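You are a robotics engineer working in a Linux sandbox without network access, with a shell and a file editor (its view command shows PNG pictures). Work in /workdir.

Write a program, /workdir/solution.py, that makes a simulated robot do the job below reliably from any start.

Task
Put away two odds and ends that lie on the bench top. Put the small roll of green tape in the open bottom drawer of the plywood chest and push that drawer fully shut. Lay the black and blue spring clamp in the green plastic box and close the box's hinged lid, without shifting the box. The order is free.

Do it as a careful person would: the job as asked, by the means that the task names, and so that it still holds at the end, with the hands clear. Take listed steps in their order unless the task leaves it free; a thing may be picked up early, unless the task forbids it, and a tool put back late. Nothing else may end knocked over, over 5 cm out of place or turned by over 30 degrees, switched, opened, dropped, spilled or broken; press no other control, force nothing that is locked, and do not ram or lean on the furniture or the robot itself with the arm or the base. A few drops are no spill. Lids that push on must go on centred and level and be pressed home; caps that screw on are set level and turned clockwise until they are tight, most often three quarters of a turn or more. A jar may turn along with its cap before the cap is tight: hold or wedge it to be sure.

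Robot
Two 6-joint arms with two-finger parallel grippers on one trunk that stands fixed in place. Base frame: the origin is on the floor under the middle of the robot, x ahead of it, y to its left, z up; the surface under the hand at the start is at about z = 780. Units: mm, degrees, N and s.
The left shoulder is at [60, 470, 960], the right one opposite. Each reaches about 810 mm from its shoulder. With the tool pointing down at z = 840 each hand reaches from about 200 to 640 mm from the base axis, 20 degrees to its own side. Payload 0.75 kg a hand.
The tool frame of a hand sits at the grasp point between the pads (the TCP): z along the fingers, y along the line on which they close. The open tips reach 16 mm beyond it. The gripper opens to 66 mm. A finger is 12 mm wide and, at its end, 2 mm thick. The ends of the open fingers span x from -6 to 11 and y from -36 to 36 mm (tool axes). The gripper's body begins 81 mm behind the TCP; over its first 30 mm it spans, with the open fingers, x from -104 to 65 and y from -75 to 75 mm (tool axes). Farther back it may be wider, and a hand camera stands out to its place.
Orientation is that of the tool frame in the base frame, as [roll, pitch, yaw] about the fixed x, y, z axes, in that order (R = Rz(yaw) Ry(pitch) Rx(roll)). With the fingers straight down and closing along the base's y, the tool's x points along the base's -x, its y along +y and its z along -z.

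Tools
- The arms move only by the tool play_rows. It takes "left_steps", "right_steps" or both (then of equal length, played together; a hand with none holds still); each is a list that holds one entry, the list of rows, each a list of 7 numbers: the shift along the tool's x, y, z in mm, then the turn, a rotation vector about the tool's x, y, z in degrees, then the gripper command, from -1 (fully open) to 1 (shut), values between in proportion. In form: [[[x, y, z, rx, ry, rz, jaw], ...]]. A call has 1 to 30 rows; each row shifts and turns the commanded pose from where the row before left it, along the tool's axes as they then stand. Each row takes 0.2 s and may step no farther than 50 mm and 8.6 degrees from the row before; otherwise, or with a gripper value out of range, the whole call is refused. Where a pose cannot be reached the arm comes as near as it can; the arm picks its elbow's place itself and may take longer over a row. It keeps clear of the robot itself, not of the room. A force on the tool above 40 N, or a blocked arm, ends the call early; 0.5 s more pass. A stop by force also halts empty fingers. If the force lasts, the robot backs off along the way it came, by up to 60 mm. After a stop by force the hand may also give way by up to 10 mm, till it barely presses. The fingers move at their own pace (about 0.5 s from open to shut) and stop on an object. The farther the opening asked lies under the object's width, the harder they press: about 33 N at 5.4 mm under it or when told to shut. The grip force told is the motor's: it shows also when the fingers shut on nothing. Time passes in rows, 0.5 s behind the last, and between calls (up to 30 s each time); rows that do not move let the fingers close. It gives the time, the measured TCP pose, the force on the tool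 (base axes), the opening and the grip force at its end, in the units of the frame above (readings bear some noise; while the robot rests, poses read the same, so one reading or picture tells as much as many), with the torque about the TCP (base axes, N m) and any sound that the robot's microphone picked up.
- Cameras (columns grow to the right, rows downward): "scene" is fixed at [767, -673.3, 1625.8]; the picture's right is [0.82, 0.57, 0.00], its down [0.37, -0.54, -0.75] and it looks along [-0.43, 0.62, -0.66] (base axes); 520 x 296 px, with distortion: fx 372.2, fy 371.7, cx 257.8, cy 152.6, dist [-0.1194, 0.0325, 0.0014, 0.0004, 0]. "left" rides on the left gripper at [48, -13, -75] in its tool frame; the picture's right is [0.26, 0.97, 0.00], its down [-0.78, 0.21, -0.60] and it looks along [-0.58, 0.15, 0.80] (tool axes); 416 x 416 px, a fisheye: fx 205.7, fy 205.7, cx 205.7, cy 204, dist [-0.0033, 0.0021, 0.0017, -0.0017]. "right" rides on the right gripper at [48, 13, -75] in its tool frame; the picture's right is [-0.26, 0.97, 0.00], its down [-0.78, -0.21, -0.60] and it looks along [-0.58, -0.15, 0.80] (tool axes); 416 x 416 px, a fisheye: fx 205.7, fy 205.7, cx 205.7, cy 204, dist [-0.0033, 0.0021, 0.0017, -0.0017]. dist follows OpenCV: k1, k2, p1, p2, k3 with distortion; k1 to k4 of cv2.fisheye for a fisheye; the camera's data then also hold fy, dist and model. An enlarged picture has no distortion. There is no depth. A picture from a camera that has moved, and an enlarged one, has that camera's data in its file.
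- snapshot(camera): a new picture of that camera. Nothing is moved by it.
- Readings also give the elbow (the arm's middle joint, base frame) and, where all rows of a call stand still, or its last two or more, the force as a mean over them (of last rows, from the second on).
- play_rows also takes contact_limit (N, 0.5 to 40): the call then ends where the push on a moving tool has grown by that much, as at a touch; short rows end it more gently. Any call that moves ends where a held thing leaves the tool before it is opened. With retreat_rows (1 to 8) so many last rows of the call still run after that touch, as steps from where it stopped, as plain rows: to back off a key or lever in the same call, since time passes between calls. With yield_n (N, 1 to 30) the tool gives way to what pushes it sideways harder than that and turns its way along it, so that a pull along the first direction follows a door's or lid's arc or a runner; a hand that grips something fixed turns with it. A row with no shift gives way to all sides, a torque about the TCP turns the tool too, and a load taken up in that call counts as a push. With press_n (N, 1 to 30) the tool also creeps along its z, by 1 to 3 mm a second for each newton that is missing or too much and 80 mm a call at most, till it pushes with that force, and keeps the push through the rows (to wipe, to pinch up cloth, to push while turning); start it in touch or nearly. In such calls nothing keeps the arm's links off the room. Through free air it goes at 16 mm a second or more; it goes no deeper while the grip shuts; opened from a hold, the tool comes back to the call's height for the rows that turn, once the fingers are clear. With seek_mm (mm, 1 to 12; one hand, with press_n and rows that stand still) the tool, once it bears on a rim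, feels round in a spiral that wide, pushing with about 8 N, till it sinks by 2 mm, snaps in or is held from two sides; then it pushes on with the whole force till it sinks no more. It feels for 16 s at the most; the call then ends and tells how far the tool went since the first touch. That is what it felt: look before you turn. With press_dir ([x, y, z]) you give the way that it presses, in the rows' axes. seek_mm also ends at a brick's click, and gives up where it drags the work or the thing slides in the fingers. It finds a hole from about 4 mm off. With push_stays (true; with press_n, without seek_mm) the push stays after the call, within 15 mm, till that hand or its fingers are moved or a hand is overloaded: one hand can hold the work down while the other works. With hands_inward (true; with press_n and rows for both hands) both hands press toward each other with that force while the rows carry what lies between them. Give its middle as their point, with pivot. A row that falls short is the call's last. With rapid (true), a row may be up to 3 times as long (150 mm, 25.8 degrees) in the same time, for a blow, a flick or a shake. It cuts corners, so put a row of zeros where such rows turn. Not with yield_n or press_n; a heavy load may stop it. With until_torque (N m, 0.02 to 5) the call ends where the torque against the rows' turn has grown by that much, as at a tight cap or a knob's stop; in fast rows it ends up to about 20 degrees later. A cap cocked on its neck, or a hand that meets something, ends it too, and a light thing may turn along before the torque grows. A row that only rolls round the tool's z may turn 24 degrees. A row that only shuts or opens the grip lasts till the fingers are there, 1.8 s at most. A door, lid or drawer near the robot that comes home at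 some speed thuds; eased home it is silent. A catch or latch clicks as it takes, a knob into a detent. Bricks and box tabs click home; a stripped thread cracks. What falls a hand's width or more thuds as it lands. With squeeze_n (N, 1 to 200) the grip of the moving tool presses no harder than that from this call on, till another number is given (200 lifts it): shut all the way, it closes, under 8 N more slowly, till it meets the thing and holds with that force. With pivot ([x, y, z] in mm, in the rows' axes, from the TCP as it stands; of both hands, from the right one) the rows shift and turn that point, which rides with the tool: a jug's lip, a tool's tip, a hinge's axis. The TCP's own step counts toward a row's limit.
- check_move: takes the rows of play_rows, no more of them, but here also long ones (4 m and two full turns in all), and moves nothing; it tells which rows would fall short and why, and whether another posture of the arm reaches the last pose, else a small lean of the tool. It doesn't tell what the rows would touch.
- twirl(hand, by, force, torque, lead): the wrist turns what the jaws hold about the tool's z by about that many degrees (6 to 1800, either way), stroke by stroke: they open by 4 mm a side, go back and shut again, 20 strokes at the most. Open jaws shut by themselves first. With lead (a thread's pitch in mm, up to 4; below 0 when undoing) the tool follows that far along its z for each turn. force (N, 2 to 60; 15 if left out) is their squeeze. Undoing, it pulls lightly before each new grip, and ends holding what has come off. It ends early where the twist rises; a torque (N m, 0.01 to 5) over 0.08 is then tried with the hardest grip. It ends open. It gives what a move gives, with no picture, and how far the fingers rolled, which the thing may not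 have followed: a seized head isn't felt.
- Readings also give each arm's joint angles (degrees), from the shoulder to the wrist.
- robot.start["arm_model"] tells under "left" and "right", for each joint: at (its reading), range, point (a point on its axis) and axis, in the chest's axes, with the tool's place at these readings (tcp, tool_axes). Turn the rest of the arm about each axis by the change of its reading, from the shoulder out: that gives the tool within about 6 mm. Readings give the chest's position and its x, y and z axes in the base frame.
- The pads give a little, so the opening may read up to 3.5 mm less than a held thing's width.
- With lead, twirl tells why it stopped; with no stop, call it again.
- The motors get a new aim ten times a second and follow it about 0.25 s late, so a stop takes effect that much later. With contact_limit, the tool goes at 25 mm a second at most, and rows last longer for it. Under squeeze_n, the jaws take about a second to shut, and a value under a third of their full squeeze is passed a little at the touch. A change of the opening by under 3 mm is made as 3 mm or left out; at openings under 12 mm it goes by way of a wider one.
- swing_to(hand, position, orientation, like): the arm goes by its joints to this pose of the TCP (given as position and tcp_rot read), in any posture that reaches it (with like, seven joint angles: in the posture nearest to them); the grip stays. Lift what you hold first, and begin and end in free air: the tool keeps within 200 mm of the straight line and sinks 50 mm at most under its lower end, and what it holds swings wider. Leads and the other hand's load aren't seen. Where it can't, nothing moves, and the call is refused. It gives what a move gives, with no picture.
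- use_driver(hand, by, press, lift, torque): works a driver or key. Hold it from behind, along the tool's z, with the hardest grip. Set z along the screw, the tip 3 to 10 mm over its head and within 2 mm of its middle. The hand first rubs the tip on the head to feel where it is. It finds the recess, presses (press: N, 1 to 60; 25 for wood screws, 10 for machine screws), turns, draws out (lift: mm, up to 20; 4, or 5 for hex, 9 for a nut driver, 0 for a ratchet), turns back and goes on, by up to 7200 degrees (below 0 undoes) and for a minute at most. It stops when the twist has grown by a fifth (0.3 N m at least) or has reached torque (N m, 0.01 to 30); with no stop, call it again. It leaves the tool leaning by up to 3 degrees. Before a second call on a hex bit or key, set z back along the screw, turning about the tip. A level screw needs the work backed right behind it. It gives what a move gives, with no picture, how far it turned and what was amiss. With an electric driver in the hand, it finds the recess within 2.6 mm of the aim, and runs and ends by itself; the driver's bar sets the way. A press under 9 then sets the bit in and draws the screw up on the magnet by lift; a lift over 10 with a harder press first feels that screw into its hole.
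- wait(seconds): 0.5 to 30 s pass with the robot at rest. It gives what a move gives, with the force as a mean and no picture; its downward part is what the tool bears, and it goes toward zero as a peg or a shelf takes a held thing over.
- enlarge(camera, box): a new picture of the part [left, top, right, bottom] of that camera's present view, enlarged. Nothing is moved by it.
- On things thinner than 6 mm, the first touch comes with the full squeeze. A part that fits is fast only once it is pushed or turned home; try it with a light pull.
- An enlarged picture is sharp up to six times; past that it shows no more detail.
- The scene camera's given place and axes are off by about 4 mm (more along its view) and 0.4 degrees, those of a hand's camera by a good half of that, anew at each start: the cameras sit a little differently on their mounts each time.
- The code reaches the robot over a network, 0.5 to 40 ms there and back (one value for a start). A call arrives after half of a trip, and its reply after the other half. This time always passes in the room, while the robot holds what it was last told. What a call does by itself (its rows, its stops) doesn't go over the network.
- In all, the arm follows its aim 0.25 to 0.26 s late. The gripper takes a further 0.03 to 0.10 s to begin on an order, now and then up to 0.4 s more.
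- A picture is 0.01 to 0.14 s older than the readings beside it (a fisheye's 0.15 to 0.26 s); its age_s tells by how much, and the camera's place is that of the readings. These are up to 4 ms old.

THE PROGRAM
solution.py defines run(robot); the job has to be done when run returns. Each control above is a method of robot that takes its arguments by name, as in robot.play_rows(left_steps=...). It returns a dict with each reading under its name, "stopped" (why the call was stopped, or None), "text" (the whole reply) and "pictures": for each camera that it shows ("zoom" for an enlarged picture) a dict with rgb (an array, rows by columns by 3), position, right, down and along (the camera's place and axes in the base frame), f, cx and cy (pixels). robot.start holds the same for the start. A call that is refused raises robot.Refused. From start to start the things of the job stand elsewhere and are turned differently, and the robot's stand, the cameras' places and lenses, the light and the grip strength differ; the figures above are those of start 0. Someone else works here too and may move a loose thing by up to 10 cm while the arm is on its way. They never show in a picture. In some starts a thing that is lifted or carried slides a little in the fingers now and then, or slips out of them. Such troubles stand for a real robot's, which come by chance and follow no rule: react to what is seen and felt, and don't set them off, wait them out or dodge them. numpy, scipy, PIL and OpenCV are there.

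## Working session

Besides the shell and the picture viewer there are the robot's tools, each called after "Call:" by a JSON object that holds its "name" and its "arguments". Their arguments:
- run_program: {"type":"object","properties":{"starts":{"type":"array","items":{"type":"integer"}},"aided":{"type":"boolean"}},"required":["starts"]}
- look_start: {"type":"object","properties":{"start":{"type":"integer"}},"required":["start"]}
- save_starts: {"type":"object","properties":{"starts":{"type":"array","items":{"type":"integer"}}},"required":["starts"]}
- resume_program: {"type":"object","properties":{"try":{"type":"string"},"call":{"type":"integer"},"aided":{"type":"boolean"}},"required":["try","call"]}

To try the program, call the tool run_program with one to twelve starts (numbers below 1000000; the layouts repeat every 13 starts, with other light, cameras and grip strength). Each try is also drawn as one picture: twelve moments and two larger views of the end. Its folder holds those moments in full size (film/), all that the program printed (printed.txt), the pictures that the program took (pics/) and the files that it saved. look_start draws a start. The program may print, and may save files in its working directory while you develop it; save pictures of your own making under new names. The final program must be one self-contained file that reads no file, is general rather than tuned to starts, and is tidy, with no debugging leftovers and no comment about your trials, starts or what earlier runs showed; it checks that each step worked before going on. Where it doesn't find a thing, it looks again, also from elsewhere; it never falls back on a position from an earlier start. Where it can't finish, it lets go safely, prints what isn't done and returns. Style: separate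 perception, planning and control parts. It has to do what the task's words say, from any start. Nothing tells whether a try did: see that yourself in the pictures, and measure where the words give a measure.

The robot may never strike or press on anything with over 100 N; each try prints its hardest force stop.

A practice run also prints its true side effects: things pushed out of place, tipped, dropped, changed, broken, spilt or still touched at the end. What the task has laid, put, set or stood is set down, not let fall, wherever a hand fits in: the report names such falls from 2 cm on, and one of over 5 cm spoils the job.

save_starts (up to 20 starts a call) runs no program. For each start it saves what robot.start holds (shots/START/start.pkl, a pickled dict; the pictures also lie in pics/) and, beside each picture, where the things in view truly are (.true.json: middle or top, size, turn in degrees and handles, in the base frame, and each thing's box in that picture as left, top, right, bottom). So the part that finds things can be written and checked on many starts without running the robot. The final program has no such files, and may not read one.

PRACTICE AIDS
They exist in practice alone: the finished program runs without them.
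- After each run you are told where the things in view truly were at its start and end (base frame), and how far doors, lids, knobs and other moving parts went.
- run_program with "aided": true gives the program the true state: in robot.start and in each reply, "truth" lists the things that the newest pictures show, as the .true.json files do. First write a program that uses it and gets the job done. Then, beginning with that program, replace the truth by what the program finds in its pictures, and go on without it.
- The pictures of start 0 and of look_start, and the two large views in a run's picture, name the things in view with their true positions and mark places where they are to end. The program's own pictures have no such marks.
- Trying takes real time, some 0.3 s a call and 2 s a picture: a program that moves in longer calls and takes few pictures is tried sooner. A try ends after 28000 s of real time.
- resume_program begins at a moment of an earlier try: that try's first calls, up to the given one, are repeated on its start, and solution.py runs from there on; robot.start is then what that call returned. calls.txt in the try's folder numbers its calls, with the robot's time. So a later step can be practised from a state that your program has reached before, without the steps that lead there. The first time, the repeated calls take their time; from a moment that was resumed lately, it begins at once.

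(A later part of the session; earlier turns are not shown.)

```bash
cd /workdir; cat src/a_base.py src/b_models.py src/c_camera.py src/e_kin.py
```

```text
"""Put the tape in the drawer and the clamp in the box, then shut both.

Parts: geometry, models of the things, perception, planning, control, the job.
Units are mm, degrees and N; poses are 4x4 matrices in the base frame.
"""
import collections
import copy
import itertools
import re

import cv2
import numpy as np
from scipy.spatial import ConvexHull
from scipy.spatial.transform import Rotation


class Setback(Exception):
    """A step didn't go as planned and has to begin again, with a fresh look at the thing in doubt."""

    def __init__(self, reason, doubt=None):
        super().__init__(reason)
        self.doubt = doubt


# --------------------------------------------------------------------------
# Geometry
# --------------------------------------------------------------------------

UP = np.array([0.0, 0.0, 1.0])


def unit(v):
    v = np.asarray(v, float)
    return v / (np.linalg.norm(v, axis=-1, keepdims=True) + 1e-12)


def turn(vector):
    """Rotation matrix of a rotation vector in degrees."""
    return cv2.Rodrigues(np.radians(np.asarray(vector, float)))[0]


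def turn_vector(rotation):
    return Rotation.from_matrix(rotation).as_rotvec(degrees=True)


def heading(yaw):
    return np.array([np.cos(np.radians(yaw)), np.sin(np.radians(yaw)), 0.0])


def yaw_of(v):
    return float(np.degrees(np.arctan2(v[1], v[0])))


def wrap(angle):
    return (angle + 180.0) % 360.0 - 180.0


def pose(position=(0, 0, 0), rotation=None):
    frame = np.eye(4)
    frame[:3, 3] = position
    if rotation is not None:
        frame[:3, :3] = rotation
    return frame


def level_pose(x, y, z, yaw):
    return pose((x, y, z), turn((0, 0, yaw)))


def inverse(frame):
    return pose(-frame[:3, :3].T @ frame[:3, 3], frame[:3, :3].T)


def apply(frame, points):
    return np.asarray(points, float) @ frame[:3, :3].T + frame[:3, 3]


def shifted(frame, offset):
    return pose(frame[:3, 3] + offset, frame[:3, :3])


def turn_about(point, vector):
    """The motion that turns space about a point."""
    rotation = turn(vector)
    return pose(point - rotation @ point, rotation)


class Solid:
    """A convex body of one colour, given by its corner points."""

    def __init__(self, corners, colour):
        self.corners = np.asarray(corners, float)
        self.colour = colour
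        hull = ConvexHull(self.corners)
        self.planes = np.unique(hull.equations.round(5), axis=0)
        ends, sides = [], []
        for i, (facet, neighbours) in enumerate(zip(hull.simplices, hull.neighbors)):
            for k, j in enumerate(neighbours):
                normals = hull.equations[[i, j], :3]
                if i < j and normals[0] @ normals[1] < 0.9999:
                    ends.append(self.corners[np.delete(facet, k)])
                    sides.append(normals)
        self.ends, self.sides = np.array(ends), np.array(sides)

    def outline(self, eye, spacing):
        """Points on the silhouette as seen from eye, with tangents and outward directions."""
        facing = np.einsum("nkj,nj->nk", self.sides, eye - self.ends[:, 0]) > 0
        chosen = facing[:, 0] != facing[:, 1]
        ends, sides = self.ends[chosen], self.sides[chosen]
        spans = ends[:, 1] - ends[:, 0]
        counts = np.maximum(1, np.linalg.norm(spans, axis=1) / spacing).astype(int)
        edge = np.repeat(np.arange(len(ends)), counts)
        share = (np.arange(len(edge)) - (np.cumsum(counts) - counts)[edge] + 0.5) / counts[edge]
        points = ends[edge, 0] + share[:, None] * spans[edge]
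        tangents = unit(spans[edge])
        outward = unit(np.cross(tangents, points - eye))
        outward *= np.sign(np.sum(outward * sides[edge].sum(1), 1))[:, None]
        return points, tangents, outward

    def hit(self, eye, rays):
        """How far each ray runs till it enters the body (inf where it misses)."""
        rate = rays @ self.planes[:, :3].T
        rate[np.abs(rate) < 1e-9] = 1e-9
        reach = -(self.planes[:, :3] @ eye + self.planes[:, 3]) / rate
        enter = np.where(rate < 0, reach, -np.inf).max(1)
        leave = np.where(rate > 0, reach, np.inf).min(1)
        return np.where((enter < leave) & (enter > 0), enter, np.inf)


def block(xs, ys, zs, colour):
    return Solid(list(itertools.product(xs, ys, zs)), colour)


def ring(half_x, half_y, radius, z, steps=4):
    """Corner points of a rounded rectangle."""
    points = []
    for k, (sx, sy) in enumerate([(1, 1), (-1, 1), (-1, -1), (1, -1)]):
        for angle in 90 * k + np.linspace(0, 90, steps + 1):
            points.append(radius * heading(angle) + [sx * (half_x - radius), sy * (half_y - radius), z])
    return np.unique(np.round(points, 6), axis=0)


def disc(radius, low, high, colour):
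    return Solid(np.vstack([ring(radius, radius, radius, z, 8) for z in (low, high)]), colour)


# --------------------------------------------------------------------------
# Models of the things and of the robot
# --------------------------------------------------------------------------

BENCH_Z = 780.0

# Tape and clamp: origin on their underside; the clamp's under its pivot, x toward its jaws.
TAPE_RADIUS, TAPE_HEIGHT = 31.0, 19.0
CLAMP_MIDDLE = np.array([-8.0, 0.0, 0.0])
CLAMP_PADS = np.array([[57.0, 0.0, 14.0], [-61.5, 38.5, 14.0], [-61.5, -38.5, 14.0]])  # the blue jaws and handles

# Box: origin under its middle, y toward the hinge. The lid's frame sits on the hinge.
BOX_FLOOR, HINGE, LID_PRESS, LID_DEPTH = 4.0, (0.0, 71.0, 44.0), 116.0, 27.0

# Chest: origin on the bench under the middle of its face, x into it.
# The drawer's frame lies farther out by the opening.
DRAWER_FLOOR, DRAWER_INNER_FRONT, DRAWER_INNER_HALF, DRAWER_TOP = 26.0, 26.0, 117.0, 203.0


def bar(start, end, half_width, low, high, colour):
    """A level bar with rounded ends between two points."""
    start, end = np.append(start, 0.0), np.append(end, 0.0)
    half = np.linalg.norm(end - start) / 2
    corners = np.vstack([ring(half - inset, half_width - inset, 0.7 * (half_width - inset), z, 2)
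                         for z, inset in ((low, 2), (low + 3, 0), (high - 3, 0), (high, 2))])
    return Solid(apply(level_pose(*(start + end) / 2, yaw_of(end - start)), corners), colour)


TAPE = [disc(TAPE_RADIUS, 0, TAPE_HEIGHT, "green"), disc(20.5, TAPE_HEIGHT - 0.1, TAPE_HEIGHT + 0.1, "cream")]
CLAMP = [bar((47, 0), (67, 0), 7.5, 1, 22, "blue")]
CLAMP += [bar((-83, side * 40.5), (-40, side * 36.5), 5.5, 0, 23, "blue") for side in (1, -1)]
CLAMP += [bar((a, side * b), (c, side * d), 5.5, 3, 20, "dark") for side in (1, -1)
          for a, b, c, d in ((-72, 35, -15, 23), (-20, 24, 42, 19), (38, 20, 60, 10))]
BOX = Solid(np.vstack([ring(100, 64, 19, 0), ring(102.5, 66.5, 21, 4), ring(104.5, 68.5, 22, 42)]), "green")
LID = Solid(np.vstack([ring(104.5, 68.5, 22, 0), ring(104.5, 68.5, 22, 17), ring(96, 60, 15, LID_DEPTH)])
            + [0, -72, 0], "green")
DRAWER = [block((0, 13), (-130.5, 130.5), (15, DRAWER_TOP), "panel"), block((13, 300), (-130.5, 130.5), (15.5, 190), "wood")]
CARCASS = [block((0.5, 13), (-130.5, 130.5), (212, 501), "panel"), block((1.5, 391), (-149, 149), (0, 521.5), "wood")]

# Boxes round each thing for planning: what it is, whether it moves with the lid or drawer, its bounds.
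HULLS = {
    "tape": [("item", False, ((-29, 29), (-29, 29), (0, TAPE_HEIGHT)))],
    "clamp": [("item", False, ((-85, -20), (-46, 46), (0, 23))), ("item", False, ((-20, 68), (-28, 28), (0, 23)))],
    "box": [("lid", True, ((-105, 105), (-144, 0), (-2, LID_DEPTH))), ("lid", True, ((-36, 36), (-146, -138), (-12, 0)))]
    + [("rim", False, ((-105, 105), ys, (0, 43))) for ys in ((-70, -61), (61, 72))]
    + [("rim", False, (xs, (-69, 69), (0, 43))) for xs in ((-105, -97), (97, 105))],
    "chest": [("face", False, ((0, 391), (-149, 149), (0, 640))), ("face", True, ((0, 13), (-131, 131), (15, DRAWER_TOP))),
              ("face", True, ((13, DRAWER_INNER_FRONT), (-131, 131), (15, 190))),
              ("floor", True, ((0, 300), (-131, 131), (0, DRAWER_FLOOR))), ("handle", True, ((-35, 0), (-64, 64), (127, 143)))]
    + [("face", True, ((13, 300), ys, (15, 190))) for ys in ((-131, -DRAWER_INNER_HALF), (DRAWER_INNER_HALF, 131))]
    + [("handle", False, ((-38, 0), (-66, 66), zs)) for zs in ((298, 324), (432, 460))]
    + [("floor", False, ((-245, 391), ys, (0, 100))) for ys in ((-1000, -149), (149, 1000))],
}


def lid_frame(box, angle):
    return box @ pose(HINGE, turn((-angle, 0, 0)))


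def drawer_frame(chest, opening):
    return chest @ pose((-opening, 0, 0))


def placed_parts(name, frame, joint):
    """The solids of a thing with their frames; joint is the lid's angle or the drawer's opening."""
    if name == "box":
        return [(BOX, frame), (LID, lid_frame(frame, joint))]
    if name == "chest":
        return [(s, drawer_frame(frame, joint)) for s in DRAWER] + [(s, frame) for s in CARCASS]
    return [(solid, frame) for solid in (TAPE if name == "tape" else CLAMP)]


# Boxes round the forearm, the wrist housing, the wrist link and the hand, in their frames.
LINK_BOXES = [
    [((-300, -100), (-21, 21), (-21, 21))],
    [((-100, -55), (-45, 45), (-23, 23)), ((-55, 14), (-30, 30), (-22, 22))],
    [((-14, 82), (-35, 35), (-22, 22))],
    [((-24, 30), (-76, 76), (-100, -73)), ((-45, 24), (-23, 23), (-135, -100)),
     ((-115, -66), (-23, 23), (-138, -98)), ((-66, -45), (-15, 15), (-135, -108)), ((30, 63), (-24, 24), (-90, -66))],
]
# Cross-sections of a finger: z, extent along x, extent outward from the pad.
FINGER_SECTIONS = [(16, (-6, 9), (0, 2.5)), (-15, (-15, 18), (1.5, 15)), (-45, (-26, 28), (3, 25)), (-73, (-24, 24), (4, 26))]
TIP = np.array([1.0, 0.0, 16.0])
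FULL_OPENING = 66.0
LINK_SOLIDS = [[block(*bounds, "dark") for bounds in boxes] for boxes in LINK_BOXES]


def finger_corners(opening, side):
    return np.array([[(x, side * (opening / 2 + y), z) for x in xs for y in ys] for z, xs, ys in FINGER_SECTIONS], float)


# --------------------------------------------------------------------------
# Perception: pictures
# --------------------------------------------------------------------------

# How strongly each colour shows in each colour channel; None is the background.
LEVELS = {
    "green": {"green": 1.0},
    "blue": {"blue": 1.0},
    "wood": {"wood": 1.0, "panel": -0.3},
}
MIXES = {"green": (-0.5, 1.0, -0.5), "blue": (-0.5, -0.5, 1.0), "wood": (1.0, 0.0, -1.0)}
FULL_CONTRAST = {"green": 25.0, "blue": 25.0, "wood": 45.0}


class View:
    """One picture with its camera; postures holds each arm's joint readings and opening."""

    def __init__(self, camera, picture, postures):
        self.camera, self.postures = camera, postures
        self.eye = np.array(picture["position"], float)
        self.axes = np.array([picture["right"], picture["down"], picture["along"]], float)
        self.focal = np.array([picture["f"], picture.get("fy", picture["f"])])
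        self.centre = np.array([picture["cx"], picture["cy"]])
        self.model = picture.get("model")
        self.dist = np.array(picture.get("dist", np.zeros(5)), float)
        self.rgb = np.asarray(picture["rgb"], np.float32)
        self.size = np.array(self.rgb.shape[1::-1])
        self.channels = {}

    def project(self, points):
        local = (np.asarray(points, float) - self.eye) @ self.axes.T
        flat, depth = local[..., :2], local[..., 2:]
        if self.model == "fisheye":
            radius = np.linalg.norm(flat, axis=-1, keepdims=True) + 1e-9
            angle = np.arctan2(radius, depth)
            flat = flat / radius * angle * self._fisheye_gain(np.minimum(angle, 1.3))
        else:
            flat = flat / np.maximum(depth, 1e-3)
            if self.model:
                flat = flat + self._distortion(np.clip(flat, -1.5, 1.5))
        return flat * self.focal + self.centre

    def rays(self, pixels):
        flat = (np.asarray(pixels, float) - self.centre) / self.focal
        if self.model == "fisheye":
            angle = bent = np.linalg.norm(flat, axis=-1, keepdims=True) + 1e-9
            for _ in range(4):
                angle = bent / self._fisheye_gain(angle)
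            return np.concatenate([flat / bent * np.sin(angle), np.cos(angle)], -1) @ self.axes
        straight = flat
        for _ in range(8 if self.model else 0):
            straight = flat - self._distortion(straight)
        return unit(np.concatenate([straight, np.ones_like(flat[..., :1])], -1)) @ self.axes

    def _fisheye_gain(self, angle):
        return np.polyval([*self.dist[3::-1], 1.0], angle ** 2)

    def _distortion(self, flat):
        k1, k2, p1, p2, k3 = self.dist
        x, y = flat[..., 0], flat[..., 1]
        r2 = x * x + y * y
        gain = r2 * (k1 + r2 * (k2 + r2 * k3))
        return np.stack([x * gain + 2 * p1 * x * y + p2 * (r2 + 2 * x * x),
                         y * gain + 2 * p2 * x * y + p1 * (r2 + 2 * y * y)], -1)

    def on_level(self, pixels, z):
        """Where the pixels' rays meet the level plane at height z."""
        rays = self.rays(pixels)
        return self.eye + rays * (z - self.eye[2]) / np.minimum(rays[..., 2:], -1e-3)

    def inside(self, pixels, margin=2.0):
        ok = np.all((pixels >= margin) & (pixels <= self.size - 1 - margin), axis=-1)
        if self.model == "fisheye":
            ok &= np.linalg.norm((pixels - self.centre) / self.focal, axis=-1) < 1.04
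        return ok

    def channel(self, name, blur=0.8):
        if (name, blur) not in self.channels:
            self.channels[name, blur] = cv2.GaussianBlur(self.rgb @ np.float32(MIXES[name]), (0, 0), blur)
        return self.channels[name, blur]

    def blobs(self, colour, least):
        """Middles and pixel counts of the patches in which green or blue clearly leads."""
        rgb = cv2.GaussianBlur(self.rgb, (0, 0), 0.7)
        index = 1 if colour == "green" else 2
        lead = (rgb[..., index] - np.delete(rgb, index, 2).max(2)) / (rgb.max(2) + 25.0)
        _, _, stats, middles = cv2.connectedComponentsWithStats((lead > least).astype(np.uint8))
        return middles[1:], stats[1:, cv2.CC_STAT_AREA]


def sample(image, pixels):
    """Interpolated values of an image at a two-dimensional array of pixels."""
    pixels = np.clip(pixels, -1e4, 1e4).astype(np.float32)
    return cv2.remap(image, pixels[..., 0], pixels[..., 1], cv2.INTER_LINEAR, borderMode=cv2.BORDER_REPLICATE)


def first_hits(parts, eye, rays):
    """Distance to, and colour of, the first of the placed solids that each ray meets."""
    distance = np.full(len(rays), np.inf)
    colours = np.full(len(rays), None, object)
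    for solid, frame in parts:
        reach = solid.hit(apply(inverse(frame), eye), rays @ frame[:3, :3])
        nearer = reach < distance
        distance[nearer], colours[nearer] = reach[nearer], solid.colour
    return distance, colours


class Edges:
    """The visible colour borders of a placed model in one view, and where they show."""

    def __init__(self, view, parts, others, channel, spacing):
        self.view, self.channel = view, channel
        self.coloured = [index for index, (solid, _) in enumerate(parts) if solid.colour == channel != "wood"]
        levels = LEVELS[channel]
        found = []
        for index, (solid, frame) in enumerate(parts):
            if solid.colour != "dark":
                local, tangents, outward = solid.outline(apply(inverse(frame), view.eye), spacing)
                found.append((np.full(len(local), index), local, apply(frame, local), tangents @ frame[:3, :3].T,
                              outward @ frame[:3, :3].T, np.full(len(local), levels.get(solid.colour, 0.0))))
        part, local, points, tangents, outward, level = map(np.concatenate, zip(*found))
        distance = np.linalg.norm(points - view.eye, axis=1)
        beside = points + outward * (1.5 * distance / view.focal[0])[:, None]
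        behind, colours = first_hits(parts + others, view.eye, unit(beside - view.eye))
        before, _ = first_hits(parts + others, view.eye, unit(points - view.eye))
        step = level - np.array([levels.get(colour, 0.0) for colour in colours])
        pixels = view.project(points)
        normals = unit(view.project(points + tangents) - pixels)[:, ::-1] * [1, -1]
        normals *= (np.sign(np.sum(normals * (view.project(beside) - pixels), 1)) * np.sign(step))[:, None]
        keep = (step != 0) & (np.minimum(behind, before) > distance - 6) & view.inside(pixels)
        self.share_in_view = keep.sum() / max(1, (step != 0).sum())
        self.part, self.local, self.points = part[keep], local[keep], points[keep]
        self.pixels, self.normals, self.strong = pixels[keep], normals[keep], np.abs(step[keep]) > 0.5
        self.mm_per_pixel = distance[keep] / view.focal[0]
        self.noise = np.hypot(0.6, 0.7 / self.mm_per_pixel)
        self.found = np.zeros(len(self.part), bool)
        self.offsets = np.zeros(len(self.part))

    def __len__(self):
        return len(self.part)

    def contrast(self, pixels, blur):
        """For each row of trial pixels, the summed evidence (up to 1 a point) of the borders."""
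        image = self.view.channel(self.channel, blur)
        drop = sample(image, pixels - 1.5 * blur * self.normals) - sample(image, pixels + 1.5 * blur * self.normals)
        return np.sum(np.tanh(drop / FULL_CONTRAST[self.channel]) * self.view.inside(pixels), -1)

    def search(self, reach):
        """Look along each normal for the border, up to reach times the point's noise away."""
        reach = reach * self.noise
        shifts = np.arange(-int(reach.max()) - 3, int(reach.max()) + 4, dtype=float)
        line = self.pixels[:, None] + shifts[:, None] * self.normals[:, None]
        along = self.normals[:, None, ::-1] * [1, -1]
        profile = np.mean([sample(self.view.channel(self.channel), line + k * along) for k in (-1.2, 0, 1.2)], 0)
        drop, shifts = (profile[:, :-2] - profile[:, 2:]) / 2, shifts[1:-1]
        peaks = (drop >= np.roll(drop, 1, 1)) & (drop >= np.roll(drop, -1, 1))
        peaks &= (np.abs(shifts) <= reach[:, None]) & self.view.inside(line[:, 1:-1])
        merit = np.where(peaks, drop * (1 - 0.5 * (shifts / reach[:, None]) ** 2), -1.0)
        best = np.clip(merit.argmax(1), 1, len(shifts) - 2)
        rows = np.arange(len(best))
        left, top, right = (drop[rows, best + k] for k in (-1, 0, 1))
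        self.offsets = shifts[best] + np.clip((right - left) / (2 * (2 * top - left - right) + 1e-6), -0.5, 0.5)
        self.found = (merit[rows, best] > 0) & (top > 2.5)

    def shown_at(self, frames):
        """The pixels of the border points with the model's parts at these frames."""
        frames = np.asarray(frames)[self.part]
        return self.view.project(np.einsum("nij,nj->ni", frames[:, :3, :3], self.local) + frames[:, :3, 3])

    def misses(self, pixels):
        """How far, in units of noise, such pixels lie from the borders found."""
        return (np.sum((pixels - self.pixels) * self.normals, -1) - self.offsets) / self.noise

    def met(self):
        return self.found & (np.abs(self.offsets) < 1.8 * self.noise)

    def support(self):
        """The share of the clear borders that show where the model has them; no coloured part may be missing."""
        met = self.met()
        shares = [met[self.part == part].mean() + 0.3 for part in self.coloured if np.sum(self.part == part) >= 8]
        return min([(met & self.strong).sum() / max(1, self.strong.sum()), *shares])

    def evidence(self):
        return np.sum(np.where(self.met(), 1.0, -0.6) * self.strong)


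# --------------------------------------------------------------------------
# Planning: the arms' kinematics
# --------------------------------------------------------------------------

LINK_TO_TOOL = np.array([[0.0, 0.0, 1.0], [0.0, 1.0, 0.0], [-1.0, 0.0, 0.0]])
ELBOW_OFFSET = np.degrees(np.arctan2(60.0, 300.0))


def about(axis, angles):
    """Rotation matrices about a coordinate axis, for an array of angles."""
    c, s = np.cos(np.radians(angles)), np.sin(np.radians(angles))
    i, j = (axis + 1) % 3, (axis + 2) % 3
    matrices = np.zeros(np.shape(angles) + (3, 3))
    matrices[..., axis, axis] = 1.0
    matrices[..., i, i] = matrices[..., j, j] = c
    matrices[..., j, i], matrices[..., i, j] = s, -s
    return matrices


def poses(positions, rotations):
    shape = np.broadcast_shapes(np.shape(positions)[:-1], np.shape(rotations)[:-2])
    frames = np.zeros(shape + (4, 4))
    frames[..., :3, :3], frames[..., :3, 3], frames[..., 3, 3] = rotations, positions, 1.0
    return frames


class Kinematics:
    """One arm. Joints: waist, shoulder, elbow, forearm roll, wrist bend, hand roll."""

    def __init__(self, start, name):
        model = start["arm_model"][name]
        points = np.array(model["point"], float)
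        self.name = name
        self.side = 1.0 if name == "left" else -1.0
        self.shoulder = points[1] + [0.0, 0.0, start["chest position"][2]]
        self.upper = np.linalg.norm(points[3] - points[1])
        self.fore = np.linalg.norm(points[5] - points[3])
        self.hand = np.linalg.norm(np.array(model["tcp"]) - points[5])

    def from_readings(self, angles):
        return np.delete(angles, 2) * np.array([-self.side, 1, 1, -self.side, 1, -self.side])

    def links(self, q):
        """Frames of the forearm, the wrist housing, the wrist link (all at the wrist) and the tool."""
        q = np.moveaxis(np.asarray(q, float), -1, 0)
        waist = about(2, q[0])
        forearm = waist @ about(1, q[1] + q[2] - 90.0)
        housing = forearm @ about(0, q[3])
        link = housing @ about(1, q[4])
        tool = link @ about(0, q[5]) @ LINK_TO_TOOL
        wrist = self.shoulder + self.upper * (waist @ about(1, q[1] + ELBOW_OFFSET))[..., 2] + self.fore * forearm[..., 0]
        return poses(wrist, forearm), poses(wrist, housing), poses(wrist, link), poses(wrist + self.hand * tool[..., 2], tool)

    def tool(self, q):
        return self.links(q)[3]

    def stretch(self, tools):
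        """Distance from the shoulder to the wrist."""
        return np.linalg.norm(tools[..., :3, 3] - self.hand * tools[..., :3, 2] - self.shoulder, axis=-1)

    def joints(self, tools, near=None):
        """Joint angles for tool poses; a pose out of reach gets the stretched arm."""
        x, y, z = np.moveaxis(tools[..., :3, 3] - self.hand * tools[..., :3, 2] - self.shoulder, -1, 0)
        reach = np.clip(np.sqrt(x * x + y * y + z * z), 50.0, self.upper + self.fore)
        rise = np.degrees(np.arctan2(z, np.hypot(x, y)))
        at_shoulder, at_wrist = (np.degrees(np.arccos(np.clip((a * a + reach ** 2 - b * b) / (2 * a * reach), -1, 1)))
                                 for a, b in ((self.upper, self.fore), (self.fore, self.upper)))
        waist = np.degrees(np.arctan2(y, x))
        shoulder = 90.0 - rise - at_shoulder - ELBOW_OFFSET
        elbow = at_shoulder + at_wrist + ELBOW_OFFSET
        forearm = about(2, waist) @ about(1, shoulder + elbow - 90.0)
        m = np.swapaxes(forearm, -1, -2) @ tools[..., :3, :3] @ LINK_TO_TOOL.T
        wrist = np.degrees([np.arctan2(m[..., 1, 0], -m[..., 2, 0]), np.arccos(np.clip(m[..., 0, 0], -1, 1)),
                            np.arctan2(m[..., 0, 1], m[..., 0, 2])])
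        q = np.stack([waist, shoulder, elbow, *wrist], -1)
        return q if near is None else near + wrap(q - near)
```

```bash
cd /workdir; cat src/f_world.py src/f_x_floor.py
```

```text
# --------------------------------------------------------------------------
# Perception: one estimate of the things' places and of the robot's own errors
# --------------------------------------------------------------------------

HANDS = ("left", "right")
THINGS = {"chest": ("wood", 10.0), "box": ("green", 7.0), "tape": ("green", 5.0), "clamp": ("blue", 3.0)}
# Spreads of a thing's values: shift along x, y, z, turn about x, y, z, and its joint.
SPREADS = {
    "chest": (15, 15, 0, 0, 0, 3, 10),
    "box": (15, 15, 0, 0, 0, 7, 7),
    "tape": (12, 12, 0, 0, 0, 0, 0),
    "clamp": (10, 10, 0, 0, 0, 6, 0),
}
TUMBLED_SPREADS = {"tape": (9, 9, 12, 12, 12, 0, 0), "clamp": (8, 8, 12, 12, 10, 6, 0)}
HELD_SPREADS = {"tape": (4, 2, 4, 7, 10, 0, 0), "clamp": (6, 2, 5, 5, 9, 3, 0)}
ERROR_SPREADS = {
    "bench": (2.5,),
    "scene": (4, 4, 5, 0.4, 0.4, 0.4),
    "left": (1.4, 1.4, 1.8, 2.6, 2.6, 2.2, 1.5, 1.5, 1.5, 0.2, 0.2, 0.2),
    "right": (1.4, 1.4, 1.8, 2.6, 2.6, 2.2, 1.5, 1.5, 1.5, 0.2, 0.2, 0.2),
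}
FLOORS = {"chest": DRAWER_FLOOR, "box": BOX_FLOOR}
JOINT_DRIFT = (0.08, 0.12, 0.15, 0.15, 0.15, 0.1)
GOOD_SUPPORT = 0.5


class World:
    """A Kalman filter over the things' poses, the cameras' errors and the joints' offsets."""

    def __init__(self, kinematics):
        self.kinematics = kinematics
        blocks = {**ERROR_SPREADS, **{name: np.zeros(7) for name in THINGS}}
        ends = np.cumsum([len(spread) for spread in blocks.values()])
        self.index = {name: np.arange(end - len(spread), end) for (name, spread), end in zip(blocks.items(), ends)}
        self.mean = np.zeros(ends[-1])
        self.cov = np.diag(np.concatenate(list(blocks.values())) ** 2)
        self.base = {}
        self.held = {}  # hand: the thing's name and the tool's pose in its frame
        self.random = np.random.default_rng(0)

    def copy(self):
        twin = copy.copy(self)
        twin.mean, twin.cov, twin.base, twin.held = self.mean.copy(), self.cov.copy(), dict(self.base), dict(self.held)
        return twin

    def adopt(self, other):
        self.mean, self.cov, self.base = other.mean, other.cov, other.base

    def knows(self, name):
        return name in self.base

    def forget(self, name):
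        self.base.pop(name, None)

    def put(self, name, frame, joint=0.0, spread=None):
        """Start the estimate of a thing afresh."""
        index = self.index[name]
        self.base[name] = shifted(frame, (BENCH_Z - self.bench) * UP)
        self.mean[index] = [0, 0, 0, 0, 0, 0, joint]
        self.cov[index, :] = self.cov[:, index] = 0.0
        self.cov[index, index] = np.square(SPREADS[name] if spread is None else spread)

    def set_joint(self, name, value, spread):
        i = self.index[name][6]
        self.cov[i, :] = self.cov[:, i] = 0.0
        self.mean[i], self.cov[i, i] = value, spread ** 2

    @property
    def bench(self):
        return BENCH_Z + self.mean[self.index["bench"][0]]

    def offsets(self, hand):
        """What to add to an arm's joint readings to get its true joints."""
        return self.mean[self.index[hand][:6]]

    def frame(self, name, state=None):
        state = self.mean if state is None else state
        values = state[self.index[name]]
        return shifted(self.base[name] @ pose(values[:3], turn(values[3:6])), state[self.index["bench"][0]] * UP)

    def joint(self, name, state=None):
        return (self.mean if state is None else state)[self.index[name][6]]

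    def as_seen(self, view, state=None):
        """The motion that takes true places to where the view's given camera shows them."""
        values = (self.mean if state is None else state)[self.index[view.camera]]
        if view.camera == "scene":
            return pose(values[:3]) @ turn_about(view.eye, values[3:])
        joints = view.postures[view.camera][0]
        read, true = self.kinematics[view.camera].tool([joints, joints + values[:6]])
        return read @ inverse(true @ pose(values[6:9], turn(values[9:])))

    def on_level(self, view, pixels, z):
        """The true places at height z that the pixels show."""
        back = inverse(self.as_seen(view))
        eye, rays = apply(back, view.eye), view.rays(pixels) @ back[:3, :3].T
        return eye + rays * (z - eye[2]) / np.minimum(rays[..., 2:], -1e-3)

    def seen_parts(self, name, motion, state=None):
        return placed_parts(name, motion @ self.frame(name, state), self.joint(name, state))

    def robot_parts(self, view, motion):
        """The parts of the arms that may hide things in this view."""
        parts = []
        for hand, (joints, opening) in view.postures.items():
            frames = [motion @ frame for frame in self.kinematics[hand].links(joints + self.offsets(hand))]
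            fingers = [Solid(finger_corners(opening, side).reshape(-1, 3), "dark") for side in (1, -1)]
            parts += [(solid, frames[3]) for solid in fingers]
            if hand in self.held:
                name, grasp = self.held[hand]
                parts += placed_parts(name, frames[3] @ inverse(grasp), 0)
            if hand == view.camera:
                parts.append((LINK_SOLIDS[3][0], frames[3]))
            else:
                parts += [(solid, frame) for solids, frame in zip(LINK_SOLIDS, frames) for solid in solids]
        return parts

    def edges(self, view, names, state=None):
        """The borders that the named things should show, for those that are in view."""
        motion = self.as_seen(view, state)
        parts = {name: self.seen_parts(name, motion, state) for name in self.base}
        robot = self.robot_parts(view, motion)
        edges = {}
        for name in names:
            hiding = [n for n in parts if n != name and not self.contains(n, name)]
            edges[name] = Edges(view, parts[name], robot + [p for n in hiding for p in parts[n]], *THINGS[name])
        return {name: e for name, e in edges.items() if len(e) >= 12}

    def within(self, holder, place):
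        """Whether a place lies over the floor of the drawer or the box."""
        x, y, _ = apply(inverse(self.frame(holder)), place)
        if holder == "box":
            return abs(x) < 100 and abs(y) < 65
        return DRAWER_INNER_FRONT < x + self.joint(holder) < 380 and abs(y) < DRAWER_INNER_HALF

    def contains(self, holder, name):
        return holder in FLOORS and name not in FLOORS and self.within(holder, self.frame(name)[:3, 3])

    def lying(self, name, frame):
        """The frame of the tape or clamp once it lies flat on what is under that frame."""
        floors = [z for holder, z in FLOORS.items() if self.knows(holder) and self.within(holder, frame[:3, 3])]
        return level_pose(*frame[:2, 3], self.bench + max(floors, default=0), yaw_of(frame[:3, 0]))

    def lies_flat(self, name):
        return name in FLOORS or np.abs(self.frame(name) - self.lying(name, self.frame(name)))[2] @ [60, 60, 0, 1] < 8

    def observe(self, view, names=None):
        """Take in a picture. Gives each thing's support; things that don't show are left as they were."""
        names = [name for name in names or THINGS if self.knows(name)]
        if view.camera != "scene":
            joints = self.index[view.camera][:6]
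            self.cov[joints, joints] += np.square(JOINT_DRIFT)
        for name in names:
            if name != "chest":
                flat = self.index[name][:2]
                self.cov[flat, flat] += 0.7 ** 2
        supports = {}
        while names:
            mean, cov, support = self._fit(view, names)
            supports.update(support)
            if all(share >= GOOD_SUPPORT for share in support.values()):
                self.mean, self.cov = mean, cov
                break
            names = sorted(support, key=support.get)[1:]
        return supports

    def observe_held(self, view):
        """Measure how the thing sits in the hand that took the picture; tells whether it shows."""
        trial = self.copy()
        name, grasp = trial.held.pop(view.camera)
        tool = self.kinematics[view.camera].tool(view.postures[view.camera][0] + self.offsets(view.camera))
        trial.cov[:], trial.base = 0.0, {}
        trial.put(name, tool @ inverse(grasp), spread=HELD_SPREADS[name])
        if trial.observe(view, [name]).get(name, 0.0) < GOOD_SUPPORT:
            return False
        self.held[view.camera] = name, inverse(trial.frame(name)) @ tool
        return True

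    def _linearise(self, view, edges, state, active):
        """The border points' pixels and their slopes with respect to the active values."""
        def pixels(values):
            motion = self.as_seen(view, values)
            return np.vstack([e.shown_at([frame for _, frame in self.seen_parts(name, motion, values)])
                              for name, e in edges.items()])
        now = pixels(state)
        steps = 0.01 * np.eye(len(state))[active]
        return now, np.stack([pixels(state + step) - now for step in steps], -1) / 0.01

    def _fit(self, view, names):
        active = np.concatenate([self.index[n] for n in ["bench", view.camera, *names]])
        active = active[np.diag(self.cov)[active] > 0]
        prior = self.cov[np.ix_(active, active)]
        stiffness = np.linalg.inv(prior)
        state, step, normal = self.mean.copy(), np.zeros(len(active)), stiffness
        for reach in (None, 8, 5, 3, 3):
            edges = self.edges(view, names, state)
            if not edges:
                return self.mean, self.cov, {}
            pixels, slopes = self._linearise(view, edges, state, active)
            cuts = np.cumsum([len(e) for e in edges.values()])[:-1]
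            if reach is None:
                step = self._rough_step(list(edges.values()), cuts, pixels, slopes, prior)
            else:
                for e in edges.values():
                    e.search(reach)
                misses = np.concatenate([e.misses(e.pixels) for e in edges.values()])
                rows = np.vstack([np.einsum("ni,nik->nk", e.normals, s) / e.noise[:, None]
                                  for e, s in zip(edges.values(), np.split(slopes, cuts))])
                trust = np.concatenate([e.found * min(0.5, 25 / len(e)) for e in edges.values()])
                last = step
                for _ in range(6):
                    now = misses + rows @ (step - last)
                    weights = trust / (1 + (now / (0.7 * reach)) ** 2) ** 2
                    normal = rows.T @ (rows * weights[:, None]) + stiffness
                    step = step - np.linalg.solve(normal, rows.T @ (weights * now) + stiffness @ step)
            gain = self.cov[:, active] @ stiffness
            state = self.mean + gain @ step
        cov = self.cov - gain @ (prior - np.linalg.inv(normal)) @ gain.T
        return state, (cov + cov.T) / 2, {name: e.support() for name, e in edges.items()}

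    def _rough_step(self, edges, cuts, pixels, slopes, prior):
        """The likely change of the values that best lays the borders on the picture, found by sampling."""
        root = np.linalg.cholesky(prior)
        across = np.einsum("ni,nik->nk", np.vstack([e.normals for e in edges]), slopes @ root)
        _, sizes, ways = np.linalg.svd(across / np.sqrt(len(across)), full_matrices=False)
        basis, sizes = root @ ways[sizes > 0.7].T, sizes[sizes > 0.7]
        slopes = (slopes @ basis).astype(np.float32)
        middle, shape = np.zeros(len(sizes)), 1.2 * np.eye(len(sizes))
        for _ in range(10):
            doubt = np.linalg.norm(sizes[:, None] * shape)
            if doubt < 1.8:
                break
            draws = middle + self.random.standard_normal((500, len(sizes))) @ shape.T
            trials = np.split(pixels + np.moveaxis(slopes @ draws.T.astype(np.float32), -1, 0), cuts, axis=1)
            blur = float(np.clip(round(doubt / 4), 1, 5))
            merit = sum(e.contrast(t, blur) / np.sqrt(len(e)) for e, t in zip(edges, trials))
            best = draws[np.argsort(0.06 * np.sum(draws ** 2, 1) - merit)[:20]]
            shape = np.linalg.cholesky(0.8 * (best - best.mean(0)).T @ (best - best.mean(0)) / 20 + 0.15 * shape @ shape.T)
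            middle = best.mean(0)
        return basis @ middle


# --------------------------------------------------------------------------
# Perception: finding things anew
# --------------------------------------------------------------------------

def in_work_area(points):
    return (points[..., 0] > 150) & (points[..., 0] < 900) & (np.abs(points[..., 1]) < 750)


def colour_patches(world, view, colour, least, z, sizes):
    """Pixels and places of the colour's patches over the bench whose area (mm2, facing the camera) is within sizes."""
    middles, counts = view.blobs(colour, least)
    places = world.on_level(view, middles, world.bench + z)
    areas = counts * (np.linalg.norm(places - view.eye, axis=-1) / view.focal[0]) ** 2
    kept = np.flatnonzero(in_work_area(places) & (areas > sizes[0]) & (areas < sizes[1]))
    kept = kept[np.argsort(-counts[kept])]
    return middles[kept], places[kept]


def slide_search(world, view, name, frame, joint, half_span, step):
    """The evidence for, and the frame of, the best level shift of a model."""
    motion = world.as_seen(view)
    edges = Edges(view, placed_parts(name, motion @ frame, joint), [], THINGS[name][0], 1.5 * THINGS[name][1])
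    if len(edges) < 12:
        return -np.inf, frame
    xs, ys = (np.arange(-half, half + 1, step) for half in half_span)
    shifts = np.array([(x, y, 0.0) for x in xs for y in ys])
    blur = float(np.clip(round(0.5 * step / np.median(edges.mm_per_pixel)), 1, 5))
    merit = edges.contrast(view.project(edges.points + (shifts @ motion[:3, :3].T)[:, None]), blur)
    return merit.max() / np.sqrt(len(edges)), shifted(frame, shifts[merit.argmax()])


def guess_chest(world, view):
    for y, yaw in itertools.product(range(-400, 401, 200), (-16, -8, 0, 8, 16)):
        yield *slide_search(world, view, "chest", level_pose(780, y, world.bench, yaw), 260, (144, 108), 12), 260


def guess_box(world, view):
    _, places = colour_patches(world, view, "green", 0.1, 50, (5000, np.inf))
    facing = world.frame("box")[:3, 0] if world.knows("box") else None
    for place, yaw, lid in itertools.product(places, range(0, 360, 15), (100, 0)):
        if lid or (facing is not None and heading(yaw) @ facing > 0):
            frame = level_pose(*place[:2], world.bench, yaw) @ pose((0, -0.3 * lid, 0))
            yield *slide_search(world, view, "box", frame, lid, (90, 90), 10), lid


def tape_patches(world, view, z):
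    _, places = colour_patches(world, view, "green", 0.08, z, (300, 6000))
    return [place for place in places if not (world.knows("chest") and world.within("chest", place))]


def guess_tape(world, view):
    for place in tape_patches(world, view, 12):
        yield *slide_search(world, view, "tape", level_pose(*place[:2], world.bench, 0), 0, (28, 28), 4), 0


def guess_tumbled_tape(world, view):
    """Guesses for tape that leans on something, stands on its edge or lies on top of something."""
    for tilt, z in ((0, 33), (0, 53), (25, 22), (45, 29), (70, 33), (90, 31)):
        for place, yaw in itertools.product(tape_patches(world, view, z)[:3], range(0, 360, 24) if tilt else [0]):
            frame = pose(place, about(2, yaw) @ about(0, tilt)) @ pose(-TAPE_HEIGHT / 2 * UP)
            if frame[:3, 2] @ (view.eye - place) > 0:
                yield *slide_search(world, view, "tape", frame, 0, (16, 16), 4), 0


def guess_clamp(world, view):
    _, places = colour_patches(world, view, "blue", 0.14, CLAMP_PADS[0, 2], (60, 2000))
    for a, b in itertools.permutations(places[:14], 2):
        for c, d in itertools.combinations(CLAMP_PADS, 2):
            if abs(np.linalg.norm(a - b) / np.linalg.norm(c - d) - 1) < 0.22:
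                frame = level_pose(*(a + b)[:2] / 2, 0, yaw_of(a - b) - yaw_of(c - d)) @ pose(-(c + d) / 2)
                yield *slide_search(world, view, "clamp", world.lying("clamp", frame), 0, (12, 12), 4), 0


def guess_tumbled_clamp(world, view):
    """Guesses for a clamp at any slant: the heights at which three blue patches lie as far apart as its pads."""
    pixels, _ = colour_patches(world, view, "blue", 0.14, 30, (60, 2600))
    heights = world.bench + np.array(list(itertools.product(range(10, 110, 7), repeat=3)))

    def sides(points):
        return np.linalg.norm(points - np.roll(points, 1, -2), axis=-1)

    for trio in itertools.permutations(pixels[:6], 3):
        points = world.on_level(view, np.array(trio), heights[..., None])
        misfit = np.linalg.norm(sides(points) - sides(CLAMP_PADS), axis=1) + 0.03 * (heights.min(1) - world.bench)
        for found in points[np.argsort(misfit)[:min(12, np.sum(misfit < 16))]]:
            rotation = Rotation.align_vectors(found - found.mean(0), CLAMP_PADS - CLAMP_PADS.mean(0))[0].as_matrix()
            if rotation[2, 2] > 0:
                frame = pose(found.mean(0), rotation) @ pose(-CLAMP_PADS.mean(0))
                yield *slide_search(world, view, "clamp", frame, 0, (6, 6), 3), 0


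GUESSERS = {"chest": guess_chest, "box": guess_box, "tape": guess_tape, "clamp": guess_clamp}
TUMBLED_GUESSERS = {"tape": guess_tumbled_tape, "clamp": guess_tumbled_clamp}


def best_fit(world, views, name, guesses, spread):
    """The evidence for, the support of, and the world with, the guess that fits the views best."""
    distinct, best = [], (10.0, 0.0, None)
    for _, frame, joint in sorted(guesses, key=lambda guess: -guess[0]):
        if len(distinct) < 4 and all(np.abs(frame - f).max() > 15 or np.abs(frame - f)[:3, :3].max() > 0.12 or joint != j
                                     for f, j in distinct):
            distinct.append((frame, joint))
    for frame, joint in distinct:
        trial = world.copy()
        trial.put(name, frame, joint, spread)
        supports = [trial.observe(view, [name]).get(name) for view in views]
        edges = [trial.edges(view, [name]).get(name) for view in views]
        if edges[0] and edges[0].share_in_view > (0.2 if name == "chest" else 0.33) and (supports[0] or 0) > GOOD_SUPPORT + 0.05:
            for e in filter(None, edges):
                e.search(3)
            evidence = sum(e.evidence() for e in filter(None, edges))
            if evidence > 1.05 * best[0]:
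                best = evidence, min(share for share in supports if share is not None), trial
    return best


def find(world, views, name, tumbled=False):
    """Search the first of the views for a thing, weighing the others too, and enter it in the world if it is found."""
    evidence, support, best = best_fit(world, views, name, GUESSERS[name](world, views[0]), SPREADS[name])
    if tumbled and name in TUMBLED_GUESSERS and support < 0.75:
        rival = best_fit(world, views, name, TUMBLED_GUESSERS[name](world, views[0]), TUMBLED_SPREADS[name])
        if rival[0] > 1.25 * evidence:
            best = rival[2]
    if best:
        world.adopt(best)
    return best is not None


def tape_in_drawer(world, view):
    """Enter the tape in the world if a green patch of its size shows inside the drawer."""
    _, places = colour_patches(world, view, "green", 0.06, DRAWER_FLOOR + 12, (400, 6000))
    eye = apply(inverse(world.as_seen(view)), view.eye)
    for place in places:
        if world.within("chest", place) and Room(world).visible(eye[None], place[None]).all():
            world.put("tape", world.lying("tape", pose(place)))
            return True
    return False


# --------------------------------------------------------------------------
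# Perception: bare places to set things down on
# --------------------------------------------------------------------------

def blurred(image, sigma):
    return cv2.GaussianBlur(image, (0, 0), sigma)


def shade_and_tint(rgb):
    logs = np.log(blurred(rgb, 0.8) + 2)
    return logs.mean(2), blurred(logs - logs.mean(2, keepdims=True), 1.8)


def border_strengths(shade):
    """How much the shade changes round each cell, the way it changes least and the way it changes most."""
    brightness = np.log(np.exp(shade) + 25)
    gx, gy = np.gradient(brightness - 0.8 * blurred(brightness, 3.0))
    xx, xy, yy = (blurred(product, 2.0) for product in (gx * gx, gx * gy, gy * gy))
    return [np.sqrt(np.maximum((xx + yy) / 2 + sign * np.hypot((xx - yy) / 2, xy), 0)) for sign in (-1, 1)]


def odd_on_bench(rgb, seen):
    """Over 1 where the plain bench top shows another tint or shade, or a border."""
    shade, tint = shade_and_tint(rgb)
    _, borders = border_strengths(shade)
    oddness = np.linalg.norm(tint - np.median(tint[seen], axis=0), axis=2) / 0.15
    oddness += borders / (2.5 * np.median(borders[seen]) + 0.025)
    return np.maximum(oddness, np.abs(shade - np.median(shade[seen])) / 0.6)


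def odd_on_wood(rgb, seen):
    """Over 1 where wood shows speckled, or paler than its shade explains; grain and shadows don't count."""
    shade, tint = shade_and_tint(rgb)
    usual = np.median(tint[seen], axis=0)
    depth, wood = tint @ usual / (usual @ usual), seen
    for tolerance in (0.4, 0.2, 0.12, 0.08, 0.08):
        paleness = np.polyval(np.polyfit(shade[wood], depth[wood], 1), shade) - depth
        wood = seen & (paleness < tolerance)
    speckle = cv2.morphologyEx(border_strengths(shade)[0], cv2.MORPH_OPEN, np.ones((11, 11), np.uint8))
    patches = cv2.morphologyEx(blurred(np.maximum(paleness, 0), 1.5), cv2.MORPH_OPEN, np.ones((11, 11), np.uint8))
    return np.maximum(paleness / 0.4, blurred(speckle / np.median(speckle[seen]) - 1 + patches / 0.17, 2.0))


class FloorMap:
    """The bare part of a rectangle on a level surface; what isn't seen counts as taken."""

    CELL, LEAST_PATCH, JUNK_HEIGHT = 2.0, 96.0, 55.0

    def __init__(self, world, view, frame, xs, ys, oddness_of):
        self.back = inverse(frame @ pose((xs[0], ys[0], 0)))
        grid = np.meshgrid(np.arange(*xs, self.CELL), np.arange(*ys, self.CELL), [0.0], indexing="ij")
        places, motion = apply(frame, np.stack(grid, -1)[:, :, 0]), world.as_seen(view)
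        pixels = view.project(apply(motion, places))
        seen = Room(world).visible(apply(inverse(motion), [view.eye]), places.reshape(-1, 3) + 3 * UP)
        seen = seen.reshape(places.shape[:2]) & view.inside(pixels)
        if seen.mean() < 0.2:
            raise Setback("too little of the surface is in view")
        oddness = np.where(seen, oddness_of(sample(view.rgb, pixels), seen), 9.0)
        oddness = np.pad(oddness[1:-1, 1:-1], 1, constant_values=9.0).astype(np.float32)
        patch = cv2.getStructuringElement(cv2.MORPH_ELLIPSE, (int(self.LEAST_PATCH / self.CELL),) * 2)
        bare = (oddness <= np.clip(cv2.dilate(oddness, patch).min(), 1.0, 2.0)).astype(np.uint8)
        inside, outside = (cv2.distanceTransform(mask, cv2.DIST_L2, 5) for mask in (bare, 1 - bare))
        self.room = self.CELL * (inside - np.minimum(outside, 50))

    def margin(self, points):
        """How far points stay beside, or above, whatever lies on the surface."""
        local = apply(self.back, points)
        i, j = (np.clip(np.round(local[..., k] / self.CELL).astype(int), 0, self.room.shape[k] - 1) for k in (0, 1))
        return np.maximum(self.room[i, j], local[..., 2] - self.JUNK_HEIGHT)
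```

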